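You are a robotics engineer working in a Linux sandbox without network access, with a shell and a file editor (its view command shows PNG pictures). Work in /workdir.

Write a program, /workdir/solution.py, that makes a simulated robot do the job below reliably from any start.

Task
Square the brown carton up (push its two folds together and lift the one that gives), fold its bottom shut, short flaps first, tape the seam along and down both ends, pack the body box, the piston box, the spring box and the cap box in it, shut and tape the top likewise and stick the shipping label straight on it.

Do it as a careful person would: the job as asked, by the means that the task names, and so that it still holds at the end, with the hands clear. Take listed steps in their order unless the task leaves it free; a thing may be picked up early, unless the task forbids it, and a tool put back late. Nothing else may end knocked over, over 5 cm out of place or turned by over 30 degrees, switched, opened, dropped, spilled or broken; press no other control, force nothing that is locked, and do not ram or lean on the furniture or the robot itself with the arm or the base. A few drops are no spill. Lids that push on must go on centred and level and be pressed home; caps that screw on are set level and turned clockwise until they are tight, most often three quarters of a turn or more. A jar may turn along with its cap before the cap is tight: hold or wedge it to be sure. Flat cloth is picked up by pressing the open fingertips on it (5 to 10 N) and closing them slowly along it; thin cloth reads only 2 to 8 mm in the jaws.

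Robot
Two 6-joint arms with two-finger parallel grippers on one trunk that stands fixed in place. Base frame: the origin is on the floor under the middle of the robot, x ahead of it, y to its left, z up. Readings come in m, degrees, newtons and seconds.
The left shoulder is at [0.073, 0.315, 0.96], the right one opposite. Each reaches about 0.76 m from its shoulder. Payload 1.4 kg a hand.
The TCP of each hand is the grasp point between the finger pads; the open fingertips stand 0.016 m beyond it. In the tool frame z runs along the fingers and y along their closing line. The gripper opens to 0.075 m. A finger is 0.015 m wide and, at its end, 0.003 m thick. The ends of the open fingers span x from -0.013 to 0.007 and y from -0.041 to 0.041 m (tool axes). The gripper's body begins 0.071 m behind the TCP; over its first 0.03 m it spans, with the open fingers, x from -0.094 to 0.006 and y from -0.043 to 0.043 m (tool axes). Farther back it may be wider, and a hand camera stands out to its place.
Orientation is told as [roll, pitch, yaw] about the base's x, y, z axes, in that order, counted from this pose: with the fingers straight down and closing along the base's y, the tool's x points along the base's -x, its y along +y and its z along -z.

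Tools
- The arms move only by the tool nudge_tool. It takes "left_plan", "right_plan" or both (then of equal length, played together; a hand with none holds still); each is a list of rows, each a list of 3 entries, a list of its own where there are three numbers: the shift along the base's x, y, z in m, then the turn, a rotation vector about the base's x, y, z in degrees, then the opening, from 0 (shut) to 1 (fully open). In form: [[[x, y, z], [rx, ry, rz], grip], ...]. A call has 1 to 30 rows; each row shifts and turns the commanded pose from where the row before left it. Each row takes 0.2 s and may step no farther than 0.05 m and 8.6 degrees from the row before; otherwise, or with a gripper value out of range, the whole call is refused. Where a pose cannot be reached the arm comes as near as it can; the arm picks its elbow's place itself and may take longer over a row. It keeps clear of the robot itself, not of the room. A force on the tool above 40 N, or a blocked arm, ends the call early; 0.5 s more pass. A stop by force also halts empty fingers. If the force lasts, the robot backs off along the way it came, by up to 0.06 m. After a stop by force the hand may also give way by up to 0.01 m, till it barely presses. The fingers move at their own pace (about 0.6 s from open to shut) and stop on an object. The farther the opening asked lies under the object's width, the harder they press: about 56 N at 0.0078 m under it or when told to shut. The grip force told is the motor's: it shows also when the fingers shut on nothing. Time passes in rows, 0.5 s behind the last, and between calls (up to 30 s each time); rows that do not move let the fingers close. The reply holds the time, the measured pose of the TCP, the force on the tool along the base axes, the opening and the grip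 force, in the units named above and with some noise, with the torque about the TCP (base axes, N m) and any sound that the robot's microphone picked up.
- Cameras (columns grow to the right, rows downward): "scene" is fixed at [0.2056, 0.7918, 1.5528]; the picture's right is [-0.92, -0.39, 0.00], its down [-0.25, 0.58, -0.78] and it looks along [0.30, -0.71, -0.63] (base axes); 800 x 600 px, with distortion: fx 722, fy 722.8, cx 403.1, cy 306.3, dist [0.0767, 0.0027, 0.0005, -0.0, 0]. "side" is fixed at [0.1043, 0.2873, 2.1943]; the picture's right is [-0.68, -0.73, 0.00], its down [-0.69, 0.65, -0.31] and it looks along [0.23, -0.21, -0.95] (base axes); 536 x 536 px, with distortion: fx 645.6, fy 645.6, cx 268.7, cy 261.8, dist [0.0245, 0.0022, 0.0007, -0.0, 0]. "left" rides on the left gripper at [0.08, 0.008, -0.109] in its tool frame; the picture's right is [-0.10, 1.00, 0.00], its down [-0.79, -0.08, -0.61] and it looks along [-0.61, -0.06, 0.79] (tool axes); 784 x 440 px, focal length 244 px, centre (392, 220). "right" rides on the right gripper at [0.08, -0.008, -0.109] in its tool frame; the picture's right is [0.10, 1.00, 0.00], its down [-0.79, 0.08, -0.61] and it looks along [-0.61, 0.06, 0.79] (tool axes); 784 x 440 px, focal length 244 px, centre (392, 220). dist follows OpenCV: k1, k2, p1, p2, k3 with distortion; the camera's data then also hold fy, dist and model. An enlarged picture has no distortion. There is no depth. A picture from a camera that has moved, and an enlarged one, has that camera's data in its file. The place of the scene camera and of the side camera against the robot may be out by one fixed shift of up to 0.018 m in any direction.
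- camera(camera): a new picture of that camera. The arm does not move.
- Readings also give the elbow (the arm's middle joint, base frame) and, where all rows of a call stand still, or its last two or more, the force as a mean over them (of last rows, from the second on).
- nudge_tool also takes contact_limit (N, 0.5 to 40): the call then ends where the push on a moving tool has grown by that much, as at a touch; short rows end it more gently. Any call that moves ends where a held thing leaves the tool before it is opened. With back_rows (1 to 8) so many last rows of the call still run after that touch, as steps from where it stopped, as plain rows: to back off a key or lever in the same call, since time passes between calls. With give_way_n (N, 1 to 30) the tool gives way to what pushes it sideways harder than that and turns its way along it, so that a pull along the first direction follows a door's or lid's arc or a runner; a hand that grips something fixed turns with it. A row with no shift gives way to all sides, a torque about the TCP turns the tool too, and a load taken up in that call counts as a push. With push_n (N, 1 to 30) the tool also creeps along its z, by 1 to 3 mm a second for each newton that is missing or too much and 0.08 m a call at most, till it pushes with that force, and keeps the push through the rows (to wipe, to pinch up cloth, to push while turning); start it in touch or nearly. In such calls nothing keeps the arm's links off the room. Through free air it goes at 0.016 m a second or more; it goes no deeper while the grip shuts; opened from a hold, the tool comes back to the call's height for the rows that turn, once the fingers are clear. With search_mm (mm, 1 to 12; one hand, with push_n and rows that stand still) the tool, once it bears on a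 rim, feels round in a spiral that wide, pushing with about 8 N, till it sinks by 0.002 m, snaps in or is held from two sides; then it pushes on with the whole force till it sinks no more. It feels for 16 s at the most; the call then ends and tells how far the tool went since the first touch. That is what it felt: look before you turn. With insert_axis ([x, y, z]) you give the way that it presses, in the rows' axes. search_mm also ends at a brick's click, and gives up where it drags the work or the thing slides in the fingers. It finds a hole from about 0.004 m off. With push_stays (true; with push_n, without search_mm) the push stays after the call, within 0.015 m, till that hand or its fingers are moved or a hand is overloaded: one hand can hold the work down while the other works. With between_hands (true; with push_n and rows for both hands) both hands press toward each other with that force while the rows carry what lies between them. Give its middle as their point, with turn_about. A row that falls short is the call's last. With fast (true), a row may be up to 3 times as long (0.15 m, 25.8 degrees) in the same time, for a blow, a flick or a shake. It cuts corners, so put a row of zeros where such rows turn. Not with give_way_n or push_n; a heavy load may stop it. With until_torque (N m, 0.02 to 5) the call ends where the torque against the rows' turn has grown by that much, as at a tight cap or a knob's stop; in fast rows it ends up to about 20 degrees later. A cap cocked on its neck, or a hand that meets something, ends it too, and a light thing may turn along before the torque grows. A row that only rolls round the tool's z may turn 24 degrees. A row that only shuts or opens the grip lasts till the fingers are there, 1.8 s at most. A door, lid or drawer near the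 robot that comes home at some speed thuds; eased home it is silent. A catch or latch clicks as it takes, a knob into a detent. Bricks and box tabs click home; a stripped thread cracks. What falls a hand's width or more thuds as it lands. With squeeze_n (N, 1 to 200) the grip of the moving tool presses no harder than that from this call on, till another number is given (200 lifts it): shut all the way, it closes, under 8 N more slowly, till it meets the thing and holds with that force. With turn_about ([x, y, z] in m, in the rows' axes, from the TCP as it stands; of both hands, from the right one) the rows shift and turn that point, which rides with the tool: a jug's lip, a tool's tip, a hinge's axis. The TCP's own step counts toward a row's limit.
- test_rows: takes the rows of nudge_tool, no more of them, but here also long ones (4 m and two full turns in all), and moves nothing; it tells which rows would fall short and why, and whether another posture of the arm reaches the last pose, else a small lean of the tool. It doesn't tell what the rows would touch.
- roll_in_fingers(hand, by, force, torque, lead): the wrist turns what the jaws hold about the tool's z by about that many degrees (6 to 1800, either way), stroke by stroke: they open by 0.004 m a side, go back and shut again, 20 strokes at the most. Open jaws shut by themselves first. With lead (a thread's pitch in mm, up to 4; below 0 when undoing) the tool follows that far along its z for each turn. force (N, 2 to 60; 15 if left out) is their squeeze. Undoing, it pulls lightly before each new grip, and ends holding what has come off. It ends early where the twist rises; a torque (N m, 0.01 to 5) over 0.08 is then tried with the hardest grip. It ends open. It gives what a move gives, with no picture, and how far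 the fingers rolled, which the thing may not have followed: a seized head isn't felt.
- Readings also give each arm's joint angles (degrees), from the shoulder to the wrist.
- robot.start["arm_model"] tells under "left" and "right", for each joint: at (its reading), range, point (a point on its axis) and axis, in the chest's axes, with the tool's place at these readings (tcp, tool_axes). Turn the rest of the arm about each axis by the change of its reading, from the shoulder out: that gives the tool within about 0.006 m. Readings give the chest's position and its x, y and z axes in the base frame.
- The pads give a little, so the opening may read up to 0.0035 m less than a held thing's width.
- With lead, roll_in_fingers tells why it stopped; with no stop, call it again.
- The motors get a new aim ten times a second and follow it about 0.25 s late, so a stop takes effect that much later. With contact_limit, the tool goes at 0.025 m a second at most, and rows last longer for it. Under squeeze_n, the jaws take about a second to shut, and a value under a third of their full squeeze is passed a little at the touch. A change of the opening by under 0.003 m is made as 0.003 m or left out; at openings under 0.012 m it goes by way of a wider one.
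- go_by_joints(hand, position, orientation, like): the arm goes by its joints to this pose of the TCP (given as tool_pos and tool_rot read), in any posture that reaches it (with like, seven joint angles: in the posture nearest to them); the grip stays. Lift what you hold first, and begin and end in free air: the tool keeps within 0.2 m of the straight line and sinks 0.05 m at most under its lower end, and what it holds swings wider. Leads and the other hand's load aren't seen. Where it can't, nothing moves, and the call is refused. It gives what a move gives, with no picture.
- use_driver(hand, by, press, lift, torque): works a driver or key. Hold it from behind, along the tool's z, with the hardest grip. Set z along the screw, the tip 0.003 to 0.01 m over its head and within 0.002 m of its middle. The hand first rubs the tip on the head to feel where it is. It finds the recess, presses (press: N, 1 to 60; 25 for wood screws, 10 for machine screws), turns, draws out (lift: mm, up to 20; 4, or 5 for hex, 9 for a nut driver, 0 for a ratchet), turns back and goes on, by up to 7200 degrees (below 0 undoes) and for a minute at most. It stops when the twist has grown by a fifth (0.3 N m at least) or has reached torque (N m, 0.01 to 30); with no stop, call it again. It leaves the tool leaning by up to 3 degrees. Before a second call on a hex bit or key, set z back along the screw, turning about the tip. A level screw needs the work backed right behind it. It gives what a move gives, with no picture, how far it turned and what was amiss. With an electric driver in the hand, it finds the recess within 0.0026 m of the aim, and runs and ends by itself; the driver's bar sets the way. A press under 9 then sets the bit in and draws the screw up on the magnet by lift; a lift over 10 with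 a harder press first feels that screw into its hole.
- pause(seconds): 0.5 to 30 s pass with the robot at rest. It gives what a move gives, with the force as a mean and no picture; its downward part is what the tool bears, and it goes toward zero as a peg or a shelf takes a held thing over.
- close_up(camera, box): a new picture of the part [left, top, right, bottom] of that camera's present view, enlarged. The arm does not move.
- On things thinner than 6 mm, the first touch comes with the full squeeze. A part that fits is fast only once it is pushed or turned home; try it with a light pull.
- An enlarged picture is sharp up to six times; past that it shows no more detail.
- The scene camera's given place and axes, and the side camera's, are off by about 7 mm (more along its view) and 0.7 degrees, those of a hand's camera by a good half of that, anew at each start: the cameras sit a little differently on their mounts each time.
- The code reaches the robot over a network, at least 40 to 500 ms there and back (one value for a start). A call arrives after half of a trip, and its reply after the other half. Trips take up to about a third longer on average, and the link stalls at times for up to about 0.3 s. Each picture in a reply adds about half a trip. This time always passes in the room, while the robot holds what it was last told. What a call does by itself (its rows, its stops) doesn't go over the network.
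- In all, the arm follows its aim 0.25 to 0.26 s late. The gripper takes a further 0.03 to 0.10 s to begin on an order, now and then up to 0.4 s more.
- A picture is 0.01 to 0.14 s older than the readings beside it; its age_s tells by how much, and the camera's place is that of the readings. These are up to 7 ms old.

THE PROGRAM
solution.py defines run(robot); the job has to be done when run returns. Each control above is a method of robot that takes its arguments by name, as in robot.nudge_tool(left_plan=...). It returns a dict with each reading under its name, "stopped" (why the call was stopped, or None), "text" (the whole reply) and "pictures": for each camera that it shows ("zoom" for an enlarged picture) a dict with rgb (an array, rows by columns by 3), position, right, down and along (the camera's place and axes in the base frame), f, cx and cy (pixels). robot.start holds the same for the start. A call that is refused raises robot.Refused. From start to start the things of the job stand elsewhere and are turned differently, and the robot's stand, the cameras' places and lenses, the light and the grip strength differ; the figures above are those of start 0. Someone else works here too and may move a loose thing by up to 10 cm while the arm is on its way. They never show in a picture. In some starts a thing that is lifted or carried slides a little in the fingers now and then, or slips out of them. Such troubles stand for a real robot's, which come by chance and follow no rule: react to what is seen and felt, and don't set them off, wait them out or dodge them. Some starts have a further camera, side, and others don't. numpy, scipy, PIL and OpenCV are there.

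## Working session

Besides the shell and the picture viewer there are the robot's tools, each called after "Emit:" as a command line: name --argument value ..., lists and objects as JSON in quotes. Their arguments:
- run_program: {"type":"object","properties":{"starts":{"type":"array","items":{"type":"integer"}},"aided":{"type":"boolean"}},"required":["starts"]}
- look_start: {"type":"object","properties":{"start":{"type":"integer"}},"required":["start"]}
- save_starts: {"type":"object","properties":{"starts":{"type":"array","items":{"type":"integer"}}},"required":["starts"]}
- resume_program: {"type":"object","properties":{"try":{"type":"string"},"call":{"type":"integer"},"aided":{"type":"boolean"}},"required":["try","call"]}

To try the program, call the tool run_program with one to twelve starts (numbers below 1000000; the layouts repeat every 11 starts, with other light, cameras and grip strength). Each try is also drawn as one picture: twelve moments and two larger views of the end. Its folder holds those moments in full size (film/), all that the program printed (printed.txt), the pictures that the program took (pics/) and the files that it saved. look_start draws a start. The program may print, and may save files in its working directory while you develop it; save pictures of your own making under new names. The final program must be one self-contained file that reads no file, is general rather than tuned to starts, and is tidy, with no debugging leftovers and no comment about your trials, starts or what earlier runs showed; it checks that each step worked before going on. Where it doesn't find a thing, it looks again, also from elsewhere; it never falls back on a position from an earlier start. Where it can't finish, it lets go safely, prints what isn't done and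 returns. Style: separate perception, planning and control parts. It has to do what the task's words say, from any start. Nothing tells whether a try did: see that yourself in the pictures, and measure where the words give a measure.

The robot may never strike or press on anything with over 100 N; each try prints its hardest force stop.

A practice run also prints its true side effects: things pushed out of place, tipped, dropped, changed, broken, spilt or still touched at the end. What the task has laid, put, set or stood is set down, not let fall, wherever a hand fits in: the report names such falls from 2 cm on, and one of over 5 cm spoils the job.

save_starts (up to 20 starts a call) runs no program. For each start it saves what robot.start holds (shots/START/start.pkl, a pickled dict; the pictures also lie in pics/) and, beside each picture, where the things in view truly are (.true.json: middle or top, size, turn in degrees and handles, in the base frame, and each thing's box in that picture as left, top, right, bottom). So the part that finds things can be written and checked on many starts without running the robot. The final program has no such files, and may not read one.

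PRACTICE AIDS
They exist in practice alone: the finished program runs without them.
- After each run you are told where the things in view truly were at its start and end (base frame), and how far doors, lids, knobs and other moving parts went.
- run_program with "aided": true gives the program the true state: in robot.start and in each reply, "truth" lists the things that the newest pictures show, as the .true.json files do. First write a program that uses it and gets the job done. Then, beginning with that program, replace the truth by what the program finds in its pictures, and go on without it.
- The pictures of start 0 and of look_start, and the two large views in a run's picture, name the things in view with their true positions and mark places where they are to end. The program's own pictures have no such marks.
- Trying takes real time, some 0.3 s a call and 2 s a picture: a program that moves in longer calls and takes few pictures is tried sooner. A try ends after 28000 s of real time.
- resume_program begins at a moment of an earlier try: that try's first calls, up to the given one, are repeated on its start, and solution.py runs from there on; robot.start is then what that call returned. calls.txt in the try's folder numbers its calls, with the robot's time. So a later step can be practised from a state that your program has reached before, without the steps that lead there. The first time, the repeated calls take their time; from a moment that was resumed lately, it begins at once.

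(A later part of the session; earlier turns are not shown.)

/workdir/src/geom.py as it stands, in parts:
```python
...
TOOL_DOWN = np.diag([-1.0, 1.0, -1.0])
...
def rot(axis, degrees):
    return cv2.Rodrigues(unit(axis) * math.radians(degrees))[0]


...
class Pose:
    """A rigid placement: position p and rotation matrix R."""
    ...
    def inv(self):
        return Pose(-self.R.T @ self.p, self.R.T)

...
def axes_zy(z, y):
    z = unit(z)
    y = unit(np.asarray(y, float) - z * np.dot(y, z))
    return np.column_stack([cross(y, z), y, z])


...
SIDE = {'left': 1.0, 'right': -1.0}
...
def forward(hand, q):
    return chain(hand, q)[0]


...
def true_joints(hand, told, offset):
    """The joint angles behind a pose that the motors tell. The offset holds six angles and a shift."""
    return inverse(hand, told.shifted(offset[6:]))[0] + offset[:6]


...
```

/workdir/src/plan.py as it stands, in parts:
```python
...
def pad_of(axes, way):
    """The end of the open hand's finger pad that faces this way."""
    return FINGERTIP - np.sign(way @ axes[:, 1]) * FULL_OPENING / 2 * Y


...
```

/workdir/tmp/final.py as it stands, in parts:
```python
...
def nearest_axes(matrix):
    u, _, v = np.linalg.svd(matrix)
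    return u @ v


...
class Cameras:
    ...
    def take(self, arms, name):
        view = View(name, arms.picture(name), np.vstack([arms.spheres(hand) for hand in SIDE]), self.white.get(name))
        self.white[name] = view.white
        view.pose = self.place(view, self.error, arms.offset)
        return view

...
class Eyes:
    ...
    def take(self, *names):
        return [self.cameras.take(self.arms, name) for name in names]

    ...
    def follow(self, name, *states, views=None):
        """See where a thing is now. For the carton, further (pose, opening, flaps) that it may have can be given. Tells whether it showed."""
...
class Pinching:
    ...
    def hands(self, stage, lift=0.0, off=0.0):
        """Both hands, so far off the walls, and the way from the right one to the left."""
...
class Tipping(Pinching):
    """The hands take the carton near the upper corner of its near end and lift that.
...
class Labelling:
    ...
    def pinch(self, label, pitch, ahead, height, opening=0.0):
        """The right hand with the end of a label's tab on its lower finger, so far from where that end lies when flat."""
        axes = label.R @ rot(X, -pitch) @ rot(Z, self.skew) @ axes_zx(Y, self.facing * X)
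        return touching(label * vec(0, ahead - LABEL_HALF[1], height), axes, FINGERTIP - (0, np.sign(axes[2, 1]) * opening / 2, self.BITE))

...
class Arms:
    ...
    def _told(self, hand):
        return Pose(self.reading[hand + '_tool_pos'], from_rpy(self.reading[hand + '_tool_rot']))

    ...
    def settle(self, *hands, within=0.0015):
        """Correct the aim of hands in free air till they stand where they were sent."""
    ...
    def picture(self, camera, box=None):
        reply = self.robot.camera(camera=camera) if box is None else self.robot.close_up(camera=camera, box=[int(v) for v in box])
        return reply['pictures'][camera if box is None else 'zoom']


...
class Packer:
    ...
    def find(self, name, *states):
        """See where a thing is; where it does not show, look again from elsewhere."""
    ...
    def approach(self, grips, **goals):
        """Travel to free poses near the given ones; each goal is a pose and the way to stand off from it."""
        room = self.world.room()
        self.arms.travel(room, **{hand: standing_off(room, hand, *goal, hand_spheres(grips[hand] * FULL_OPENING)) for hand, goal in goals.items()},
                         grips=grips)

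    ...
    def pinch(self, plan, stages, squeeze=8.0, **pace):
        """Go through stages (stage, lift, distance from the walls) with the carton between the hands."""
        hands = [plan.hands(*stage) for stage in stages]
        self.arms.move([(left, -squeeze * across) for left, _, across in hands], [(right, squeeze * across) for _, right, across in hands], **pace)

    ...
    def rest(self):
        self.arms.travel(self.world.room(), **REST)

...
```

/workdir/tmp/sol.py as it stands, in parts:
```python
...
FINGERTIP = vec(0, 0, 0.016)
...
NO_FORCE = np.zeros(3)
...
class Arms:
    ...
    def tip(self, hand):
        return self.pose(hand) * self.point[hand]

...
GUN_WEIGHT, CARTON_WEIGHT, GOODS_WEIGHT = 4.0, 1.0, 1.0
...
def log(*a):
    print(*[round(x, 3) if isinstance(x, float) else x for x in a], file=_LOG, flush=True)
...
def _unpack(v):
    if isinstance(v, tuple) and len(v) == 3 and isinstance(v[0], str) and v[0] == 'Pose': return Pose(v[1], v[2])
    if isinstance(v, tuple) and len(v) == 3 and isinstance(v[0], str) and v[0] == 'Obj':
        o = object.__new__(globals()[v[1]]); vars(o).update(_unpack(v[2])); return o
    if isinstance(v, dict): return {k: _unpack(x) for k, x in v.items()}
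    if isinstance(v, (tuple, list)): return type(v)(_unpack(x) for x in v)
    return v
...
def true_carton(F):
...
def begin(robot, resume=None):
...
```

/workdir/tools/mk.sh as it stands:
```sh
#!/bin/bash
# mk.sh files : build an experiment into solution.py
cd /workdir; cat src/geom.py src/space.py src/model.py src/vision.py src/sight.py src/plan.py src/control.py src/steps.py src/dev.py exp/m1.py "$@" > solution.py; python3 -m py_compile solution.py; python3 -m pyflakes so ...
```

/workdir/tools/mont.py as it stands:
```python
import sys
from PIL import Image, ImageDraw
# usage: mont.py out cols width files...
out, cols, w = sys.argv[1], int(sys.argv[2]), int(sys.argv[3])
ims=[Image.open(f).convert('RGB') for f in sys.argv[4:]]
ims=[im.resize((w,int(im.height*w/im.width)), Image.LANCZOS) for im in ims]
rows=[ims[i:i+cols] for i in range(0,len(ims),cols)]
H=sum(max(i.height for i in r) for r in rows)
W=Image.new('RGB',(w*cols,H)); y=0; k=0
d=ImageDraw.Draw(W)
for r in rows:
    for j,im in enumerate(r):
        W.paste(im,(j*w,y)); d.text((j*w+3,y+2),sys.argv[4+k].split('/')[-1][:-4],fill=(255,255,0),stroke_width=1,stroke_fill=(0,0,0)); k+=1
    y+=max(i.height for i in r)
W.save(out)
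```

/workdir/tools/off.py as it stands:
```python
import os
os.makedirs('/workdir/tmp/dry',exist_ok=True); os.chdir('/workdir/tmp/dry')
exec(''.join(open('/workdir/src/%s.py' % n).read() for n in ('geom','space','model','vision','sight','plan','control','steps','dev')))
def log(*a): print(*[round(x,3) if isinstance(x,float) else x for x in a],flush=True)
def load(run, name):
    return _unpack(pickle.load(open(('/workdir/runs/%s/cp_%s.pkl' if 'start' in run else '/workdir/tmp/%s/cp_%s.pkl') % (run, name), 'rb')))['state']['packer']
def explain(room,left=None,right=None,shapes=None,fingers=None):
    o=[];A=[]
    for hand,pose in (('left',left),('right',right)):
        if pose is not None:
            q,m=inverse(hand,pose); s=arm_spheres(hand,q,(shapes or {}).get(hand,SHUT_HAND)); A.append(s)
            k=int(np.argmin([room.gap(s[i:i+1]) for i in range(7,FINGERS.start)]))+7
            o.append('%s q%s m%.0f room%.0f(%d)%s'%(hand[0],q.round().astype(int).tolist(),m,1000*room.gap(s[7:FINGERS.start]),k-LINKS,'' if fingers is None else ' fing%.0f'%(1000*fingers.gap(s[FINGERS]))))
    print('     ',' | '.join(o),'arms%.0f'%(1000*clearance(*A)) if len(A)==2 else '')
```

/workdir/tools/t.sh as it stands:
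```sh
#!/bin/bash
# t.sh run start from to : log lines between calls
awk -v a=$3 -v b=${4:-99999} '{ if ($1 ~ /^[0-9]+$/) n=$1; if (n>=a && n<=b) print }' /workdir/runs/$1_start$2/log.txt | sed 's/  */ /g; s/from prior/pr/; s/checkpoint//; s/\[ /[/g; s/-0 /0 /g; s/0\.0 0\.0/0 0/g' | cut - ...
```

```bash
cd /workdir; grep -h "plan tip" runs/07[0-6]*/log.txt | sed 's/ *plan tip//; s/  */ /g' | sort -k3 -n | awk '{printf "%s\n", $0}' | tr -d '[]' | awk '{printf "%.0f %.0f %.0f %.0f | %.0f %.0f %.0f %.0f | %s;  ", $1,$2,$3,$4,$5,$6,$7,$8,$12; if (NR%2==0) print ""}'; cat > tmp/p72.py <<'E'
exec(open('/workdir/tools/off.py').read())
import json
P = load('076_start72', 'bottom'); w = P.world; cams = P.eyes.cameras
S = _unpack(pickle.load(open('/workdir/runs/076_start72/cp_bottom.pkl','rb')))
off = S['arms']['offset']
print(json.load(open('/workdir/runs/075_start72/pics/416_left.json')).keys())
for n in (380, 398, 416, 432, 450, 466, 484, 502):
    out = []
    for k, hand in enumerate(SIDE):
        j = json.load(open('/workdir/runs/075_start72/pics/%03d_%s.json' % (n + k, hand)))
        j = j.get('camera', j) if isinstance(j.get('camera'), dict) else j
        cam = Pose(j['position'], nearest_axes(np.array([j[k] for k in ('right', 'down', 'along')], float).T))
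        pose = forward(hand, true_joints(hand, cam * cams.mount[hand].inv(), off[hand]))
        across = rot(Z, -13) @ Y; side = SIDE[hand]
        M = axes_zy(Z, across).T @ pose.R @ TOOL_DOWN
        first, a, t = Rotation.from_matrix(M).as_euler('YXZ', degrees=True)
        out.append('%s %s slant %.0f twist %.0f first %.0f pad %s' % (hand[0], pose.p.round(3), -side * a, -t, first, (pose * pad_of(pose.R, -side * across)).round(3)))
    print(n, ' | '.join(out))
E
python3 tmp/p72.py; grep -n "def pad_of" -A8 src/plan.py
```

```text
51 -24 -48 -15 | 60 0 1 -18 | 0.245;  50 -23 -46 -16 | 60 -0 -27 43 | 0.283;  
50 -23 -49 -12 | 59 0 2 -16 | 0.287;  50 -23 -49 -13 | 59 0 -9 -13 | 0.281;  
53 -23 -50 -12 | 60 -0 9 -20 | 0.249;  51 -23 -50 -13 | 60 0 12 -20 | 0.288;  
51 -23 -47 -14 | 59 0 -0 -10 | 0.283;  51 -22 -48 -14 | 60 0 9 -19 | 0.277;  
50 -22 -48 -12 | 60 -0 -37 53 | 0.284;  51 -22 -50 -10 | 59 -0 -16 36 | 0.278;  
51 -22 -47 -13 | 60 -0 -26 49 | 0.285;  51 -22 -47 -14 | 59 -0 -21 -10 | 0.283;  
51 -22 -46 -15 | 60 -0 -33 -0 | 0.283;  51 -22 -47 -13 | 60 0 1 -12 | 0.283;  
51 -22 -45 -15 | 60 -0 -33 1 | 0.279;  53 -22 -50 -12 | 59 -0 1 -19 | 0.24;  
51 -21 -49 -10 | 58 0 12 -16 | 0.287;  51 -21 -48 -11 | 60 -0 -22 47 | 0.285;  
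53 -21 -49 -11 | 59 -0 -12 -8 | 0.244;  52 -21 -48 -12 | 58 -0 1 -18 | 0.287;  
52 -21 -50 -9 | 60 -0 -1 -20 | 0.283;  52 -21 -47 -13 | 59 -1 -12 50 | 0.275;  
53 -21 -47 -13 | 60 -0 5 -18 | 0.276;  53 -20 -47 -11 | 60 0 -36 51 | 0.279;  
52 -20 -47 -11 | 59 -0 5 -17 | 0.284;  54 -19 -39 -19 | 60 -0 -31 50 | 0.276;  
52 -19 -49 -8 | 60 -0 12 -16 | 0.284;  53 -19 -46 -12 | 60 0 5 -20 | 0.277;  
54 -12 -45 -3 | 60 0 16 -8 | 0.201;  58 -6 -35 -8 | 60 -0 -31 42 | 0.21;  
60 -5 -26 -18 | 60 -0 -38 28 | 0.204;  59 -5 -29 -13 | 60 -0 -31 31 | 0.24;  
58 -3 -29 -11 | 59 -0 15 5 | 0.175;  58 -3 -30 -9 | 60 -0 -5 21 | 0.177;  
59 -2 -29 -11 | 60 -0 -6 26 | 0.18;  58 -2 -29 -10 | 59 0 9 -1 | 0.175;  
58 -2 -28 -9 | 60 -0 11 -13 | 0.241;  60 -1 -27 -11 | 60 0 -36 30 | 0.249;  
dict_keys(['position', 'right', 'down', 'along', 'f', 'cx', 'cy', 'age_s'])
380 l [0.424 0.134 0.941] slant 60 twist 1 first -22 pad [0.44  0.135 0.904] | r [ 0.371 -0.05   0.937] slant 58 twist 3 first -32 pad [ 0.388 -0.061  0.901]
398 l [0.563 0.098 0.977] slant 59 twist 1 first -35 pad [0.587 0.098 0.945] | r [ 0.54  -0.107  0.981] slant 60 twist 8 first 12 pad [ 0.526 -0.109  0.943]
416 l [0.421 0.132 0.941] slant 59 twist 0 first -23 pad [0.438 0.134 0.904] | r [ 0.366 -0.052  0.935] slant 58 twist 2 first -34 pad [ 0.386 -0.063  0.901]
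432 l [0.565 0.101 0.976] slant 57 twist -0 first -35 pad [0.588 0.102 0.943] | r [ 0.542 -0.101  0.982] slant 60 twist 5 first 9 pad [ 0.531 -0.103  0.942]
450 l [0.42  0.133 0.94 ] slant 60 twist -0 first -23 pad [0.437 0.134 0.903] | r [ 0.371 -0.054  0.938] slant 58 twist 3 first -26 pad [ 0.385 -0.063  0.901]
466 l [0.565 0.102 0.979] slant 58 twist 0 first -35 pad [0.589 0.103 0.946] | r [ 0.539 -0.101  0.982] slant 60 twist 6 first 7 pad [ 0.529 -0.104  0.942]
484 l [0.416 0.129 0.939] slant 60 twist 0 first -26 pad [0.435 0.13  0.903] | r [ 0.36  -0.057  0.932] slant 59 twist 0 first -40 pad [ 0.384 -0.068  0.901]
502 l [0.562 0.102 0.98 ] slant 58 twist -0 first -35 pad [0.585 0.103 0.947] | r [ 0.538 -0.105  0.985] slant 61 twist 4 first 3 pad [ 0.533 -0.108  0.944]
32:def pad_of(axes, way):
33-    """The end of the open hand's finger pad that faces this way."""
34-    return FINGERTIP - np.sign(way @ axes[:, 1]) * FULL_OPENING / 2 * Y
35-
36-
37-def outline(boxes, spacing=0.03):
38-    """Small spheres along the long edges of flat blocks, to test them for room."""
39-    points = []
40-    for box in boxes:
```

View /workdir/tmp/m72.png

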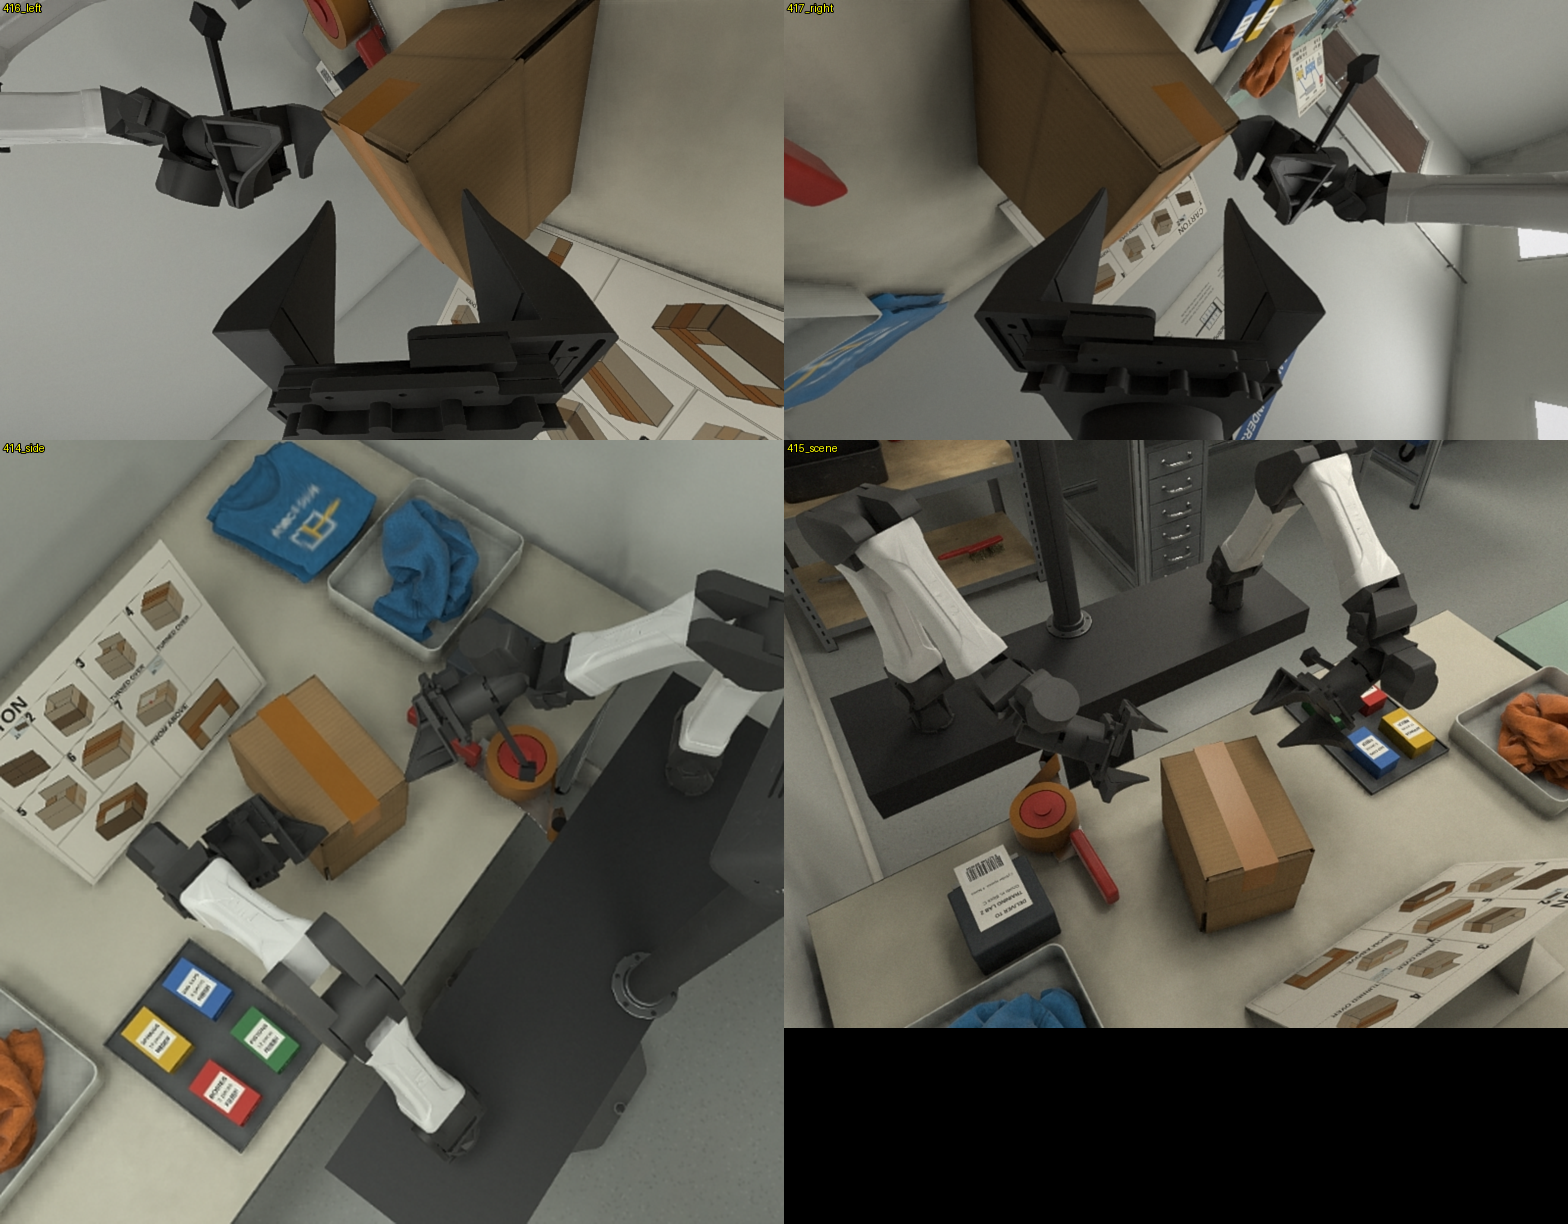

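```bash
cd /workdir && CUT=190 tools/t.sh 076 71 166 199 | grep -v "^ *!! \(body\|arms\)"; echo; CUT=170 tools/t.sh 076 71 1168 1200
```

```text
167 move t329 R 488 -79 767 e 4 5 2/1 -1 0 F -2 -4 0 w75
168 move t331 L 460 179 757 e -1 -3 -1/0 0 -1 F -1 2 14 w0 | R 491 -76 818 e 6 1 -1/0 -2 0 F 0 -4 -1 w75
 see 170 carton 0.53/0.97 (sisc) at [0.58 0.127 0.742] h-106 pr [4. 4.] 1.5 open 16/17 ERR 0.3 -0.1 0.0 | -0.0 0.1 -0.1
172 move t340 L 460 180 756 e 1 -3 -1/0 -1 -1 F -1 1 8 w0 | R 533 111 851 e -4 0 -12/-1 0 0 F -3 -2 -1 w75
174 move t356 R 503 -4 921 e 0 0 -1/0 0 0 F -1 0 -1 w75
 see 177 carton 0.29/0.33/0.57/0.94 (siscri) at [0.583 0.128 0.742] h-105 pr [3. 1.] 1.1 open 2/3 ERR -0.3 -0.4 0.2 | 0.1 0.1 0.0
180 move t372 L 460 179 757 e 1 -3 -1/0 -1 -1 F 1 1 7 w0 | R 535 111 852 e -3 1 -12/-1 0 0 F 1 0 1 w75
182 move t388 R 503 -5 920 e 0 -1 -2/0 0 0 F 2 0 0 w75
 see 185 carton 0.29/0.32/0.59/0.94 (siscri) at [0.583 0.128 0.742] h-104 pr [0. -0.] 0.0 open 2/3 ERR -0.2 -0.4 0.3 | 0.1 -0.1 -0.0
188 move t404 L 459 180 756 e 1 -3 -1/0 -1 -1 F 0 1 8 w0 | R 535 112 851 e -2 2 -12/-1 0 0 F -2 -1 0 w75
190 move t420 R 506 -3 922 e 3 0 -0/0 0 0 F 1 1 0 w75
 see 193 carton 0.28/0.32/0.59/0.94 (siscri) at [0.583 0.128 0.742] h-104 pr [0. -0.] 0.0 open 2/3 ERR -0.2 -0.3 0.3 | 0.1 -0.1 -0.1
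194 move t424 L 461 180 758 e 1 0 1/0 -1 0 F -1 1 4 w0
195 move t426 L 440 190 820 e -2 1 -1/0 0 0 F 1 1 -1 w0 | R 498 -16 960 e 0 1 -1/0 0 0 F -1 0 0 w75
 see 199 carton 0.96/0.32/0.52/0.97 (siscleri) at [0.583 0.128 0.742] h-105 pr [0. -0.] 0.1 open 2/2 ERR 0.1 -0.3 0.4 | 0.0 -0.2 -0.2
!! RETRY 199 square_up the carton does not stay square

1172 move t2089 R 363 -94 773 e -2 0 2/0 0 0 F 0 0 1 w53
1173 move t2090 R 364 -93 771 e -1 0 -0/0 0 0 F 0 1 0 w53
1174 move t2092 R 364 -94 771 e -1 0 -0/0 0 0 F 0 0 4 w22
1175 move t2095 R 374 -92 864 e 9 2 8/0 -3 0 F 1 0 0 w0
 !! STOP 1175 stopped in row 8 (right hand): the held thing left the tool; the commanded pose is now the measured one ['stopped in row 8 (right hand): the held thing left
!! RETRY 1175 move_gun an arm was stopped
1176 move t2096 L 292 360 1032 e -1 0 1/0 0 1 F 1 1 0 w0 | R 376 -92 864 e 2 0 -0/0 0 0 F -1 1 1 w0
1177 move t2098 L 292 361 1032 e -1 1 1/0 0 1 F 1 0 0 w20
1178 move t2100 R 376 -92 864 e 2 -1 -0/0 0 0 F 0 1 0 w0
1179 move t2102 R 376 -92 864 e 2 -1 0/0 0 0 F 1 0 0 w20
1180 move t2104 L 275 363 1081 e 1 -1 -4/0 0 0 F -1 -1 -1 w20 | R 367 -83 917 e 5 -1 -4/0 -1 0 F 1 0 -1 w20
 see 1184 carton 0.85 (siscleri) at [0.548 0.029 0.792] h-172 pr [-0. -0.] 0.0 open 90/90 kb=90/83 fb=90/82 ERR 0.3 -0.6 2.7 | -0.0 -0.4 0.0
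 ! regain 1185 left True (np.float64(0.0033167795066283523), np.float64(0.5599923779163196))
 ! regain 1186 right True (np.float64(0.004591887711198206), np.float64(0.991011153023192))
1187 let_go t2112 L 302 360 1027 e 2 0 -3/0 1 0 F 1 1 0 w20 | R 300 -359 1031 e 0 1 1/0 0 0 F 1 0 0 w20
 see 1191 gun 0.19/0.21/0.22/0.68/0.68/0.68/0.68/0.68 (siscleri) at [0.386 -0.125 0.769] h-46 pr [-52. 3.] 2.0 tilt 0 ERR -0.3 -2.2 0.0 | 0 0 -0.0
1192 put_back t2118 L 300 360 1031 e 0 0 1/0 -1 0 F 1 0 1 w20 | R 300 -360 1028 e 0 0 -2/0 0 0 F 0 1 0 w20
 see 1196 carton 0.87 (siscleri) at [0.548 0.029 0.792] h-172 pr [-0. -0.] 0.1 open 90/90 kb=90/83 fb=90/82 ERR -0.0 -1.1 2.6 | 0.3 0.4 -0.0
1197 <lambda> t2125 R 324 -88 847 e 0 -1 1/0 0 0 F 0 -1 0 w52
 see 1201 gun 0.69 (siscleri) at [0.386 -0.125 0.769] h-46 pr [-0. 0.] 0.3 tilt 0 ERR -0.5 -1.8 0.0 | 0 0 0.2
```

```bash
cd /workdir && for f in runs/07[0-6]*/log.txt runs/069*/log.txt; do grep -q "held thing left" $f && { echo -n "$(echo $f | cut -d/ -f2): "; grep -B1 "STOP.*held thing left" $f | grep -v "^--" | awk '/STOP/{printf "[%s %s] ", $3, $8} !/STOP/{printf "%s %s %s %s %s %s ", $2,$3,$4,$5,$6,$7}'; echo; }; done 2>/dev/null; ls -d runs/07[0-6]* runs/069* | wc -l; grep -n "def plan_gun_stand" -B12 -A42 src/plan.py; python3 tools/mont.py tmp/m71.png 2 700 $(ls runs/075_start71/film/0[4-6]*) $(ls runs/075_start71/pics/*side.png | tail -1)
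```

```text
071_start37: move t1110 L 430 290 835 [573 (left] 
072_start33: move t819 L 476 413 830 [437 (left] 
072_start45: move t908 L 373 305 823 [476 (left] 
072_start48: tape_far t647 R 581 -185 1059 [303 (right] 
072_start49: move t939 L 496 431 833 [554 (left] move t1068 L 474 390 796 [658 (left] 
073_start61: move t532 R 346 -188 840 [304 (right] 
076_start68: move t838 L 319 354 797 [516 (left] 
076_start71: move t2095 R 374 -92 864 [1175 (right] 
069_start38: move t1135 L 556 352 841 [553 (left] 
81
125-
126-def gun_ease(world, gun, grasp):
127-    """How well the right hand can take or leave the gun here, from above."""
128-    clutter = Room(world.clutter(gun=False) + (world.carton_boxes() if world.opening > 10 else []))
129-    shapes = {'right': hand_spheres(GUN_GRIP * FULL_OPENING)}
130-    hand = gun * grasp
131-    marks = [ease(clutter, right=hand, shapes=shapes, fingers=clutter), ease(clutter, right=hand.shifted(0.06 * Z), shapes=shapes)]
132-    if gun is not world.gun_home:
133-        marks += [(clutter.gap(placed(gun, GUN_SPHERES)) - 0.004) / 0.015, (gun.p[0] - world.edge - 0.045) / 0.03]
134-    return blend(marks)
135-
136-
137:def plan_gun_stand(world):
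138-    """Where the gun waits with its nose toward the robot, out of the way, and how the hand holds it for taping."""
139-    home = world.gun_home.p
140-
141-    def score(x, y, yaw, *grasp):
142-        gun = lying_gun(x, y, yaw)
143-        intrusion = max((gun * (HANDLE - (0.06, 0, 0)))[1] + 0.011, (gun * ROLL)[1] + 0.04) - home[1]
144-        return blend([gun_ease(world, gun, gun_grasp(1, *grasp)), 0.55]) - 10 * intrusion - 3 * (x - world.edge) + 0.02 * grasp[0]
145-
146-    values, mark = best(score, [(world.edge + 0.05, world.edge + 0.15), (home[1] - 0.05, home[1] + 0.03), (155, 190)] + GUN_GRASPS[1])
147-    log('   plan stand', values, mark, gun_ease(world, lying_gun(*values[:3]), gun_grasp(1, *values[3:])), values[:2] - (world.edge, home[1]))  #DEV
148-    return lying_gun(*values[:3]), gun_grasp(1, *values[3:])
149-
150-
151-def plan_gun_turn(world, taping_grasp):
152-    """A place on the bench where the hand can hold the gun either way round, and the grasp that reaches its home."""
153-    height = 0.012 if world.opening < 10 else 0.0
154-
155-    def score(x, y, yaw, *values):
156-        gun, grasp = lying_gun(x, y, yaw, height), gun_grasp(-1, *values)
157-        marks = [gun_ease(world, gun, grasp), gun_ease(world, gun, taping_grasp), gun_ease(world, world.gun_home, grasp)]
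158-        if height:
159-            inside = (LENGTH + WIDTH) / 2 - 0.03, DEPTH / 2 + FLAP - 0.03
160-            marks += list((inside - np.abs(world.carton.inv() * (gun * ROLL) - BLANK_MIDDLE)[:2]) / 0.03)
161-        return blend(marks)
162-
163-    place = [(world.edge + 0.05, world.edge + 0.3), (world.gun_home.p[1] - 0.03, world.tray.p[1] - 0.15)]
164-    values, mark = max((best(score, place + [yaws] + GUN_GRASPS[-1], 20, 1) for yaws in ((60, 150), (-110, -15))), key=lambda option: option[1])
165-    log('   plan turn', values, mark)  #DEV
166-    return lying_gun(*values[:3], height), gun_grasp(-1, *values[3:])
167-
168-
169-OVERBENT = outline([box for name, box in carton_boxes(Pose(), 148, {}).items() if 'left' in name])
170-
171-
172-FLAP_GRIP = 0.55
173-FLAP_HAND = hand_spheres(FLAP_GRIP * FULL_OPENING)
174-
175-
176-def flap_grasp(flap, end, facing, along, slant, depth):
177-    """The tool that holds a flap by its faces, so far from its middle and so deep from its free edge."""
178-    return flap.frame * touching(vec(along, end * (FLAP / 2 - depth), 0), axes_zy(rot(Z, slant) @ (-end * Y), facing * Z))
179-
```

View /workdir/tmp/m71.png

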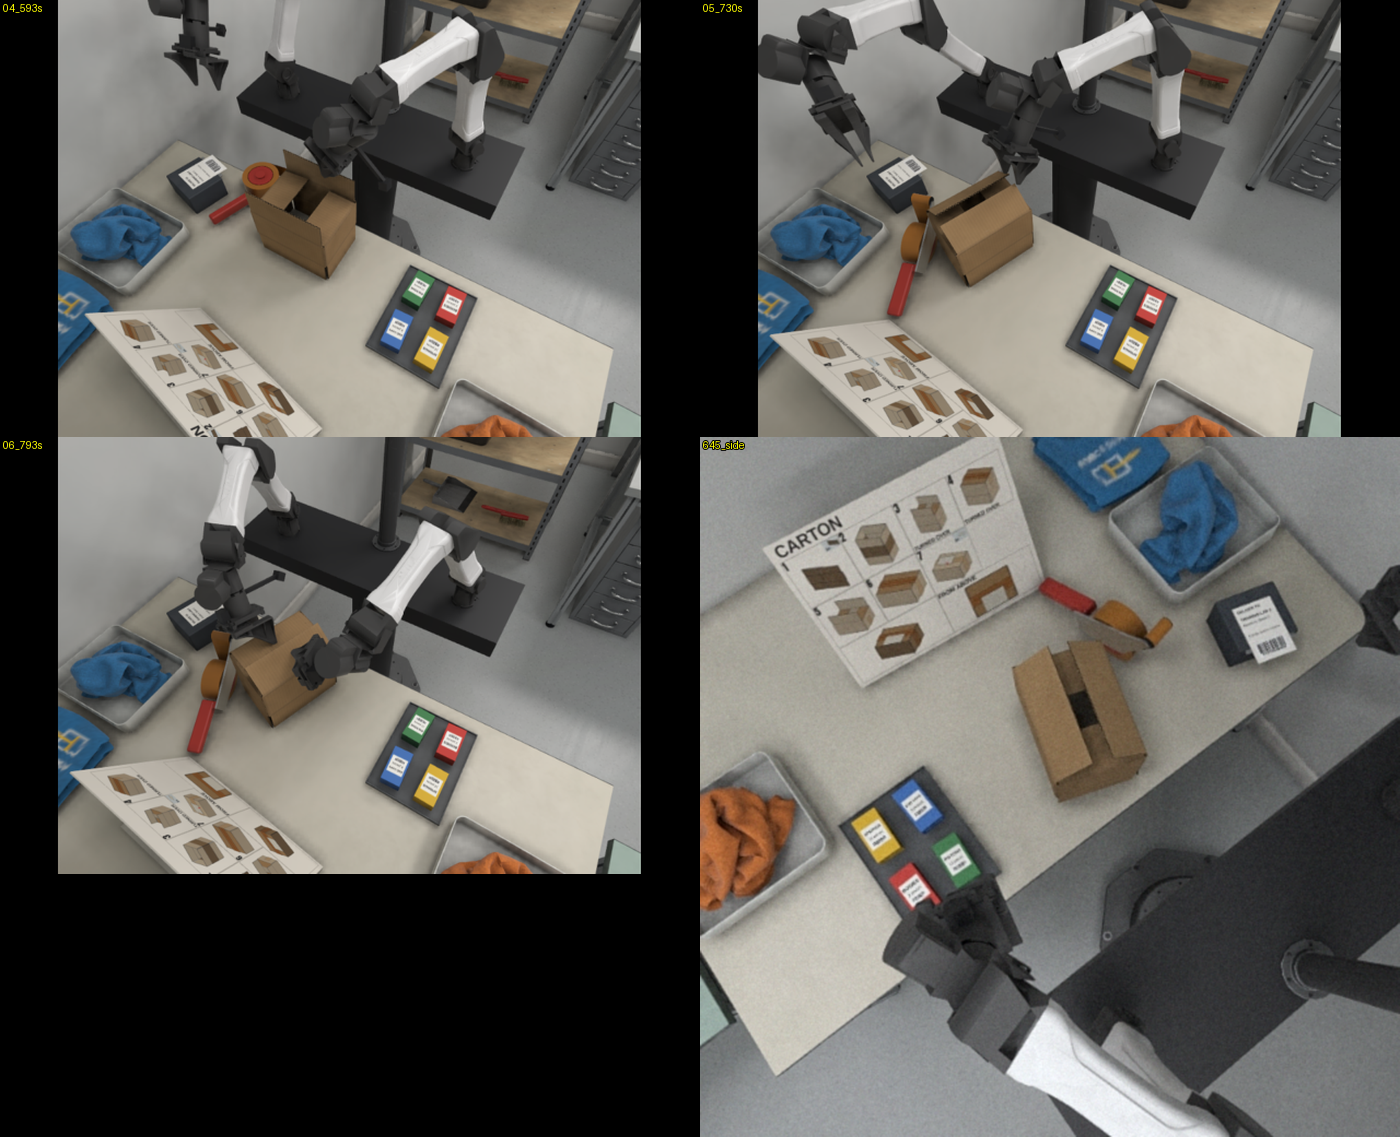

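```bash
cd /workdir && cat > exp/t1.py <<'E'
def trial(P, values, squeeze=8.0):
    arms, world = P.arms, P.world
    plan = Tipping(world, *values, 0, 0, 0)
    left, right, across = plan.hands(0)
    P.approach({'left': 1, 'right': 1}, left=(left, 0.015 * Z + 0.025 * across), right=(right, 0.015 * Z - 0.025 * across))
    arms.point = {'left': pad_of(left.R, -across), 'right': pad_of(right.R, across)}
    P.pinch(plan, [(0, 0, 0.008)], 0, step=0.015)
    arms.settle('left', 'right', within=0.002)
    P.pinch(plan, [(0,)], 1.5, step=0.004)
    P.pinch(plan, [(0,)], squeeze)
    arms.load = {hand: (arms.point[hand], CARTON_WEIGHT / 2) for hand in SIDE}
    P.pinch(plan, [(t,) for t in np.linspace(0, 8, 8)[1:]], squeeze, step=0.01)
    FRESH.clear(); arms.picture('side'); C = true_carton(FRESH)[0]
    log('TRIAL', values, squeeze, 'tilt', math.degrees(math.asin(abs(C.R[2, 0]))), 'roll', math.degrees(math.asin(abs(C.R[2, 2]))), 'gap', np.linalg.norm(arms.tip('left') - arms.tip('right')))
    P.pinch(plan, [(t,) for t in np.linspace(8, 0, 4)[1:]], squeeze, step=0.01)
    arms.load = {hand: None for hand in SIDE}
    P.pinch(plan, [(0, 0, 0), (0, 0, 0.02)], 0, step=0.008)
    arms.point = {hand: FINGERTIP for hand in SIDE}
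    P.eyes.follow('carton', views=P.eyes.take('side', 'scene'))
def run(robot):
    P, arms, world, cp = begin(robot, ('076_start72', 'bottom'))
    arms.astray = set(SIDE)
    for h in SIDE: arms.order[h] = arms._told(h); arms.goal[h] = (arms.pose(h), NO_FORCE)
    P.rest(); P.find('carton'); P.find('gun')
    try:
        for v, s in [((60, 0, -23, -12, 59, 2, -32, 42), 8), ((52, -20, -47, -12, 59, 2, -32, 42), 8), ((60, 0, -23, -12, 52, 2, -32, 42), 8),
                     ((52, 0, -23, -12, 52, 2, -32, 42), 8), ((54, -12, -45, -3, 60, 0, 16, -8), 8), ((60, 0, -23, -12, 59, 2, -32, 42), 11), ((60, 0, -23, -12, 59, 2, -32, 42), 8)]:
            trial(P, v, s)
    except Failed as e:
        log('!! FAILED', e)
E
tools/mk.sh exp/t1.py
```

```text
(no output)
```

Emit:
resume_program --try "075_start72" --call 383 --aided true

```text
start 72: the program ran to its end; ended at 825 s after 95 calls; force stops 0; side effects: carton front bottom is still touched; picture: runs/077_start72/film.png
truly, at the start (base frame, m): brown carton middle [0.403, 0.165, 0.742], turned -90.0 degrees; body box middle [0.337, 0.437, 0.762], turned -88.0 degrees; brown carton inside top [0.361, 0.165, 0.818], turned -90.0 degrees; piston box middle [0.337, 0.349, 0.762], turned -93.0 degrees; spring box middle [0.459, 0.437, 0.762], turned -91.0 degrees; cap box middle [0.459, 0.349, 0.762], turned -87.0 degrees; shipping label middle [0.377, -0.33, 0.815], turned -90.0 degrees; brown carton back bottom flap middle [0.317, 0.015, 0.751], turned to 0.0 degrees (shut 90.0, open 0.0); brown carton right bottom flap middle [0.321, -0.015, 0.744], turned to -0.0 degrees (shut 90.0, open 0.0); brown carton back wall middle [0.403, 0.015, 0.751], turned to 178.0 degrees (shut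 90.0, open 0.0); brown carton front bottom flap middle [0.317, 0.165, 0.742], turned to 0.0 degrees (shut 90.0, open 0.0); brown carton right wall middle [0.403, -0.015, 0.744], turned to 2.0 degrees (shut 90.0, open 0.0); brown carton left bottom flap middle [0.321, 0.195, 0.748], turned to 0.0 degrees (shut 90.0, open 0.0); brown carton left wall middle [0.403, 0.195, 0.748], turned to 2.0 degrees (shut 90.0, open 0.0); brown carton back top flap middle [0.49, 0.015, 0.751], turned to 0.0 degrees (shut 90.0, open 0.0); brown carton right top flap middle [0.486, -0.015, 0.744], turned to -0.0 degrees (shut 90.0, open 0.0)
truly, at the end (base frame, m): brown carton middle [0.473, -0.1, 0.864], turned -10.0 degrees; body box middle [0.337, 0.437, 0.762], turned -88.0 degrees; brown carton inside top [0.485, -0.027, 0.911], turned -10.0 degrees; piston box middle [0.337, 0.349, 0.762], turned -93.0 degrees; spring box middle [0.459, 0.437, 0.762], turned -91.0 degrees; cap box middle [0.459, 0.349, 0.762], turned -87.0 degrees; shipping label middle [0.377, -0.33, 0.815], turned -90.0 degrees; brown carton left bottom flap middle [0.418, -0.016, 0.913], turned to 89.7 degrees (shut 90.0, open 0.0); brown carton left wall middle [0.381, -0.006, 0.869], turned to 89.6 degrees (shut 90.0, open 0.0); brown carton front bottom flap middle [0.479, -0.065, 0.914], turned to 90.0 degrees (shut 90.0, open 0.0); brown carton back wall middle [0.5, 0.051, 0.874], turned to 90.4 degrees (shut 90.0, open 0.0); brown carton back bottom flap middle [0.493, 0.011, 0.919], turned to 89.7 degrees (shut 90.0, open 0.0); brown carton back top flap middle [0.5, 0.056, 0.787], turned to 1.3 degrees (shut 90.0, open 0.0); brown carton left top flap middle [0.382, -0.001, 0.786], turned to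 0.0 degrees (shut 90.0, open 0.0); brown carton right bottom flap middle [0.554, -0.038, 0.913], turned to 89.7 degrees (shut 90.0, open 0.0); brown carton front top flap middle [0.474, -0.093, 0.778], turned to 1.6 degrees (shut 90.0, open 0.0)
truly, parts that move: brown carton back bottom flap turns from 90 (shut) to 0 (open) degrees: 0 at the start, -8 to 90.3 on the way, 89.7 at the end; brown carton right bottom flap turns from 90 (shut) to 0 (open) degrees: -0 at the start, -0 to 142 on the way, 89.7 at the end; brown carton back wall turns from 90 (shut) to 0 (open) degrees: 178 at the start, 45 to 178 on the way, 90.4 at the end; brown carton front bottom flap turns from 90 (shut) to 0 (open) degrees: 0 at the start, -2.3 to 90.3 on the way, 90 at the end; brown carton right wall turns from 90 (shut) to 0 (open) degrees: 2 at the start, 2 to 135 on the way, 89.6 at the end; brown carton left bottom flap turns from 90 (shut) to 0 (open) degrees: 0 at the start, 0 to 143.3 on the way, 89.7 at the end; brown carton left wall turns from 90 (shut) to 0 (open) degrees: 2 at the start, 2 to 123.8 on the way, 89.6 at the end; brown carton back top flap turns from 90 (shut) to 0 (open) degrees: 0 at the start, -1.8 to 3 on the way, 1.3 at the end
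```

```bash
cd /workdir; grep "TRIAL\|see\|FAILED" runs/077_start72/log.txt | sed 's/  */ /g' | cut -c1-170;  CUT=170 tools/t.sh 077 72 360 385
```

```text
 see 357 carton 0.89 (siscleri) at [0.489 0.012 0.864] h-15 from prior [6. 6.] 2.8 open 90/89 ERR 0.2 -2.2 0.9 | -0.0 0.1 -0.7
 see 361 gun 0.66 (siscleri) at [ 0.311 -0.2 0.769] h-179 from prior [ 0. -2.] 0.2 tilt 0 ERR -3.2 -2.6 0.0 | 0.0 0.0 0.6
TRIAL (60, 0, -23, -12, 59, 2, -32, 42) 8 tilt 0.15 roll 0.035 gap 0.111
 see 372 carton 0.83 (sisc) at [ 0.484 -0.003 0.864] h-12 from prior [ -5. -15.] 2.5 open 90/89 ft=2/6 ERR 0.8 -2.0 -2.9 | -2.7 0.5 -0.7
TRIAL (52, -20, -47, -12, 59, 2, -32, 42) 8 tilt 8.467 roll 0.375 gap 0.152
 see 383 carton 0.93 (sisc) at [ 0.483 -0. 0.864] h-11 from prior [-1. 2.] 1.6 open 90/90 ERR -0.1 -2.3 0.9 | -0.1 -0.1 -0.6
TRIAL (60, 0, -23, -12, 52, 2, -32, 42) 8 tilt 7.195 roll 1.751 gap 0.15
 see 395 carton 0.93 (sisc) at [ 0.483 -0.001 0.864] h-11 from prior [-1. -0.] 0.4 open 90/90 kb=90/86 ERR 0.2 -2.2 0.9 | -0.1 -0.1 -0.5
TRIAL (52, 0, -23, -12, 52, 2, -32, 42) 8 tilt 7.616 roll 1.743 gap 0.15
 see 407 carton 0.95 (sisc) at [ 0.483 -0.002 0.864] h-12 from prior [ 1. -2.] 0.9 open 90/90 kb=90/85 fb=90/86 ERR 0.3 -2.3 0.9 | 0.0 -0.2 -0.5
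TRIAL (54, -12, -45, -3, 60, 0, 16, -8) 8 tilt 6.976 roll 0.101 gap 0.151
 see 420 carton 0.94 (sisc) at [ 0.484 -0.003 0.864] h-12 from prior [ 1. -0.] 0.4 open 90/90 kb=90/85 fb=90/86 ERR 0.3 -2.3 0.9 | -0.1 -0.2 -0.3
TRIAL (60, 0, -23, -12, 59, 2, -32, 42) 11 tilt 6.521 roll 0.36 gap 0.15
 see 432 carton 0.95 (sisc) at [ 0.488 -0.004 0.864] h-12 from prior [ 4. -1.] 0.1 open 90/90 kb=90/84 fb=90/85 ERR 0.5 -2.2 0.9 | 0.0 -0.2 -0.7
TRIAL (60, 0, -23, -12, 59, 2, -32, 42) 8 tilt 0.146 roll 0.037 gap 0.113
 see 445 carton 0.86 (sisc) at [ 0.485 -0.019 0.864] h-10 from prior [ -3. -15.] 1.8 open 90/90 kb=90/82 fb=90/84 ft=2/7 ERR 1.5 -1.9 -3.8 | -3.5 0.4 -0.8 !!
362 approach t703 L 422 132 940 e 1 1 -0/0 0 0 F -2 0 0 w75 | R 368 -56 936 e 0 0 -2/0 1 0 F 1 -1 0 w75
363 move t704 L 416 115 924 e 0 1 -1/0 0 0 F 1 0 0 w75 | R 372 -38 921 e 0 1 -2/0 0 0 F 0 0 1 w75
364 move t705 R 373 -38 924 e 1 1 1/0 0 0 F 2 0 -1 w75
365 move t706 L 414 107 925 e -1 1 -1/0 0 0 F 1 2 0 w75 | R 373 -30 921 e -1 1 -2/0 0 0 F -2 -2 0 w75
366 move t708 L 413 105 925 e -2 -1 -0/0 1 0 F 4 8 0 w75 | R 373 -29 922 e -1 2 -1/0 0 0 F -4 -8 0 w75
367 move t710 L 400 86 961 e -14 -21 11/-4 2 -3 F -1 0 0 w75 | R 377 -18 975 e 1 13 26/4 -4 3 F 0 -1 0 w75
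TRIAL (60, 0, -23, -12, 59, 2, -32, 42) 8 tilt 0.15 roll 0.035 gap 0.111
369 move t712 L 399 83 955 e -16 -24 29/-7 3 -3 F 0 2 5 w75 | R 374 -10 952 e 1 21 29/5 -5 4 F 0 0 0 w75
370 move t715 L 417 124 926 e -3 -2 1/-2 1 0 F -1 0 -1 w75 | R 375 -40 951 e 6 11 28/4 -5 2 F -1 1 4 w74
 see 372 carton 0.83 (sisc) at [0.484 -0.003 0.864] h-12 pr [-5. -15.] 2.5 open 90/89 ft=2/6 ERR 0.8 -2.0 -2.9 | -2.7 0.5 -0.7
373 approach t720 L 407 110 938 e 0 1 -0/0 0 0 F 0 0 -1 w75 | R 366 -76 936 e 0 0 -2/0 0 0 F 0 0 1 w75
374 move t721 L 404 93 921 e 0 0 -2/0 0 0 F 0 0 1 w75 | R 368 -60 920 e -2 -2 -3/0 1 0 F -1 0 1 w75
375 move t722 L 403 93 922 e -1 0 -1/0 0 0 F 1 1 0 w75 | R 369 -58 924 e 0 1 1/0 0 0 F 0 0 0 w75
376 move t724 L 402 85 922 e 0 1 -1/0 0 0 F 1 2 0 w75 | R 372 -51 922 e 1 0 -1/0 0 0 F -1 -2 0 w75
377 move t726 L 401 84 923 e -1 -1 -0/0 0 0 F 3 8 -1 w75 | R 372 -50 923 e 1 1 0/0 0 0 F -2 -8 0 w75
378 move t728 L 401 84 948 e -1 -1 1/0 0 0 F 2 7 -1 w75 | R 373 -50 951 e -1 1 2/0 -1 0 F -2 -8 -2 w75
TRIAL (52, -20, -47, -12, 59, 2, -32, 42) 8 tilt 8.467 roll 0.375 gap 0.152
380 move t730 L 401 84 922 e -1 -1 -1/0 1 0 F 2 8 0 w75 | R 372 -50 923 e 1 1 0/0 0 0 F 0 -7 -1 w75
381 move t732 L 404 104 920 e -2 0 -3/0 0 0 F -2 -1 1 w75 | R 367 -69 925 e 1 2 2/0 0 0 F 0 2 -1 w75
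 see 383 carton 0.93 (sisc) at [0.483 -0. 0.864] h-11 pr [-1. 2.] 1.6 open 90/90 ERR -0.1 -2.3 0.9 | -0.1 -0.1 -0.6
384 approach t738 L 406 113 940 e -1 0 0/0 1 0 F -2 0 0 w75 | R 368 -72 938 e 0 0 1/0 -1 0 F 0 0 -1 w75
385 move t739 L 404 96 926 e 0 0 0/0 0 0 F 0 0 1 w75 | R 371 -55 919 e 0 0 -3/0 0 0 F -1 0 1 w75
```

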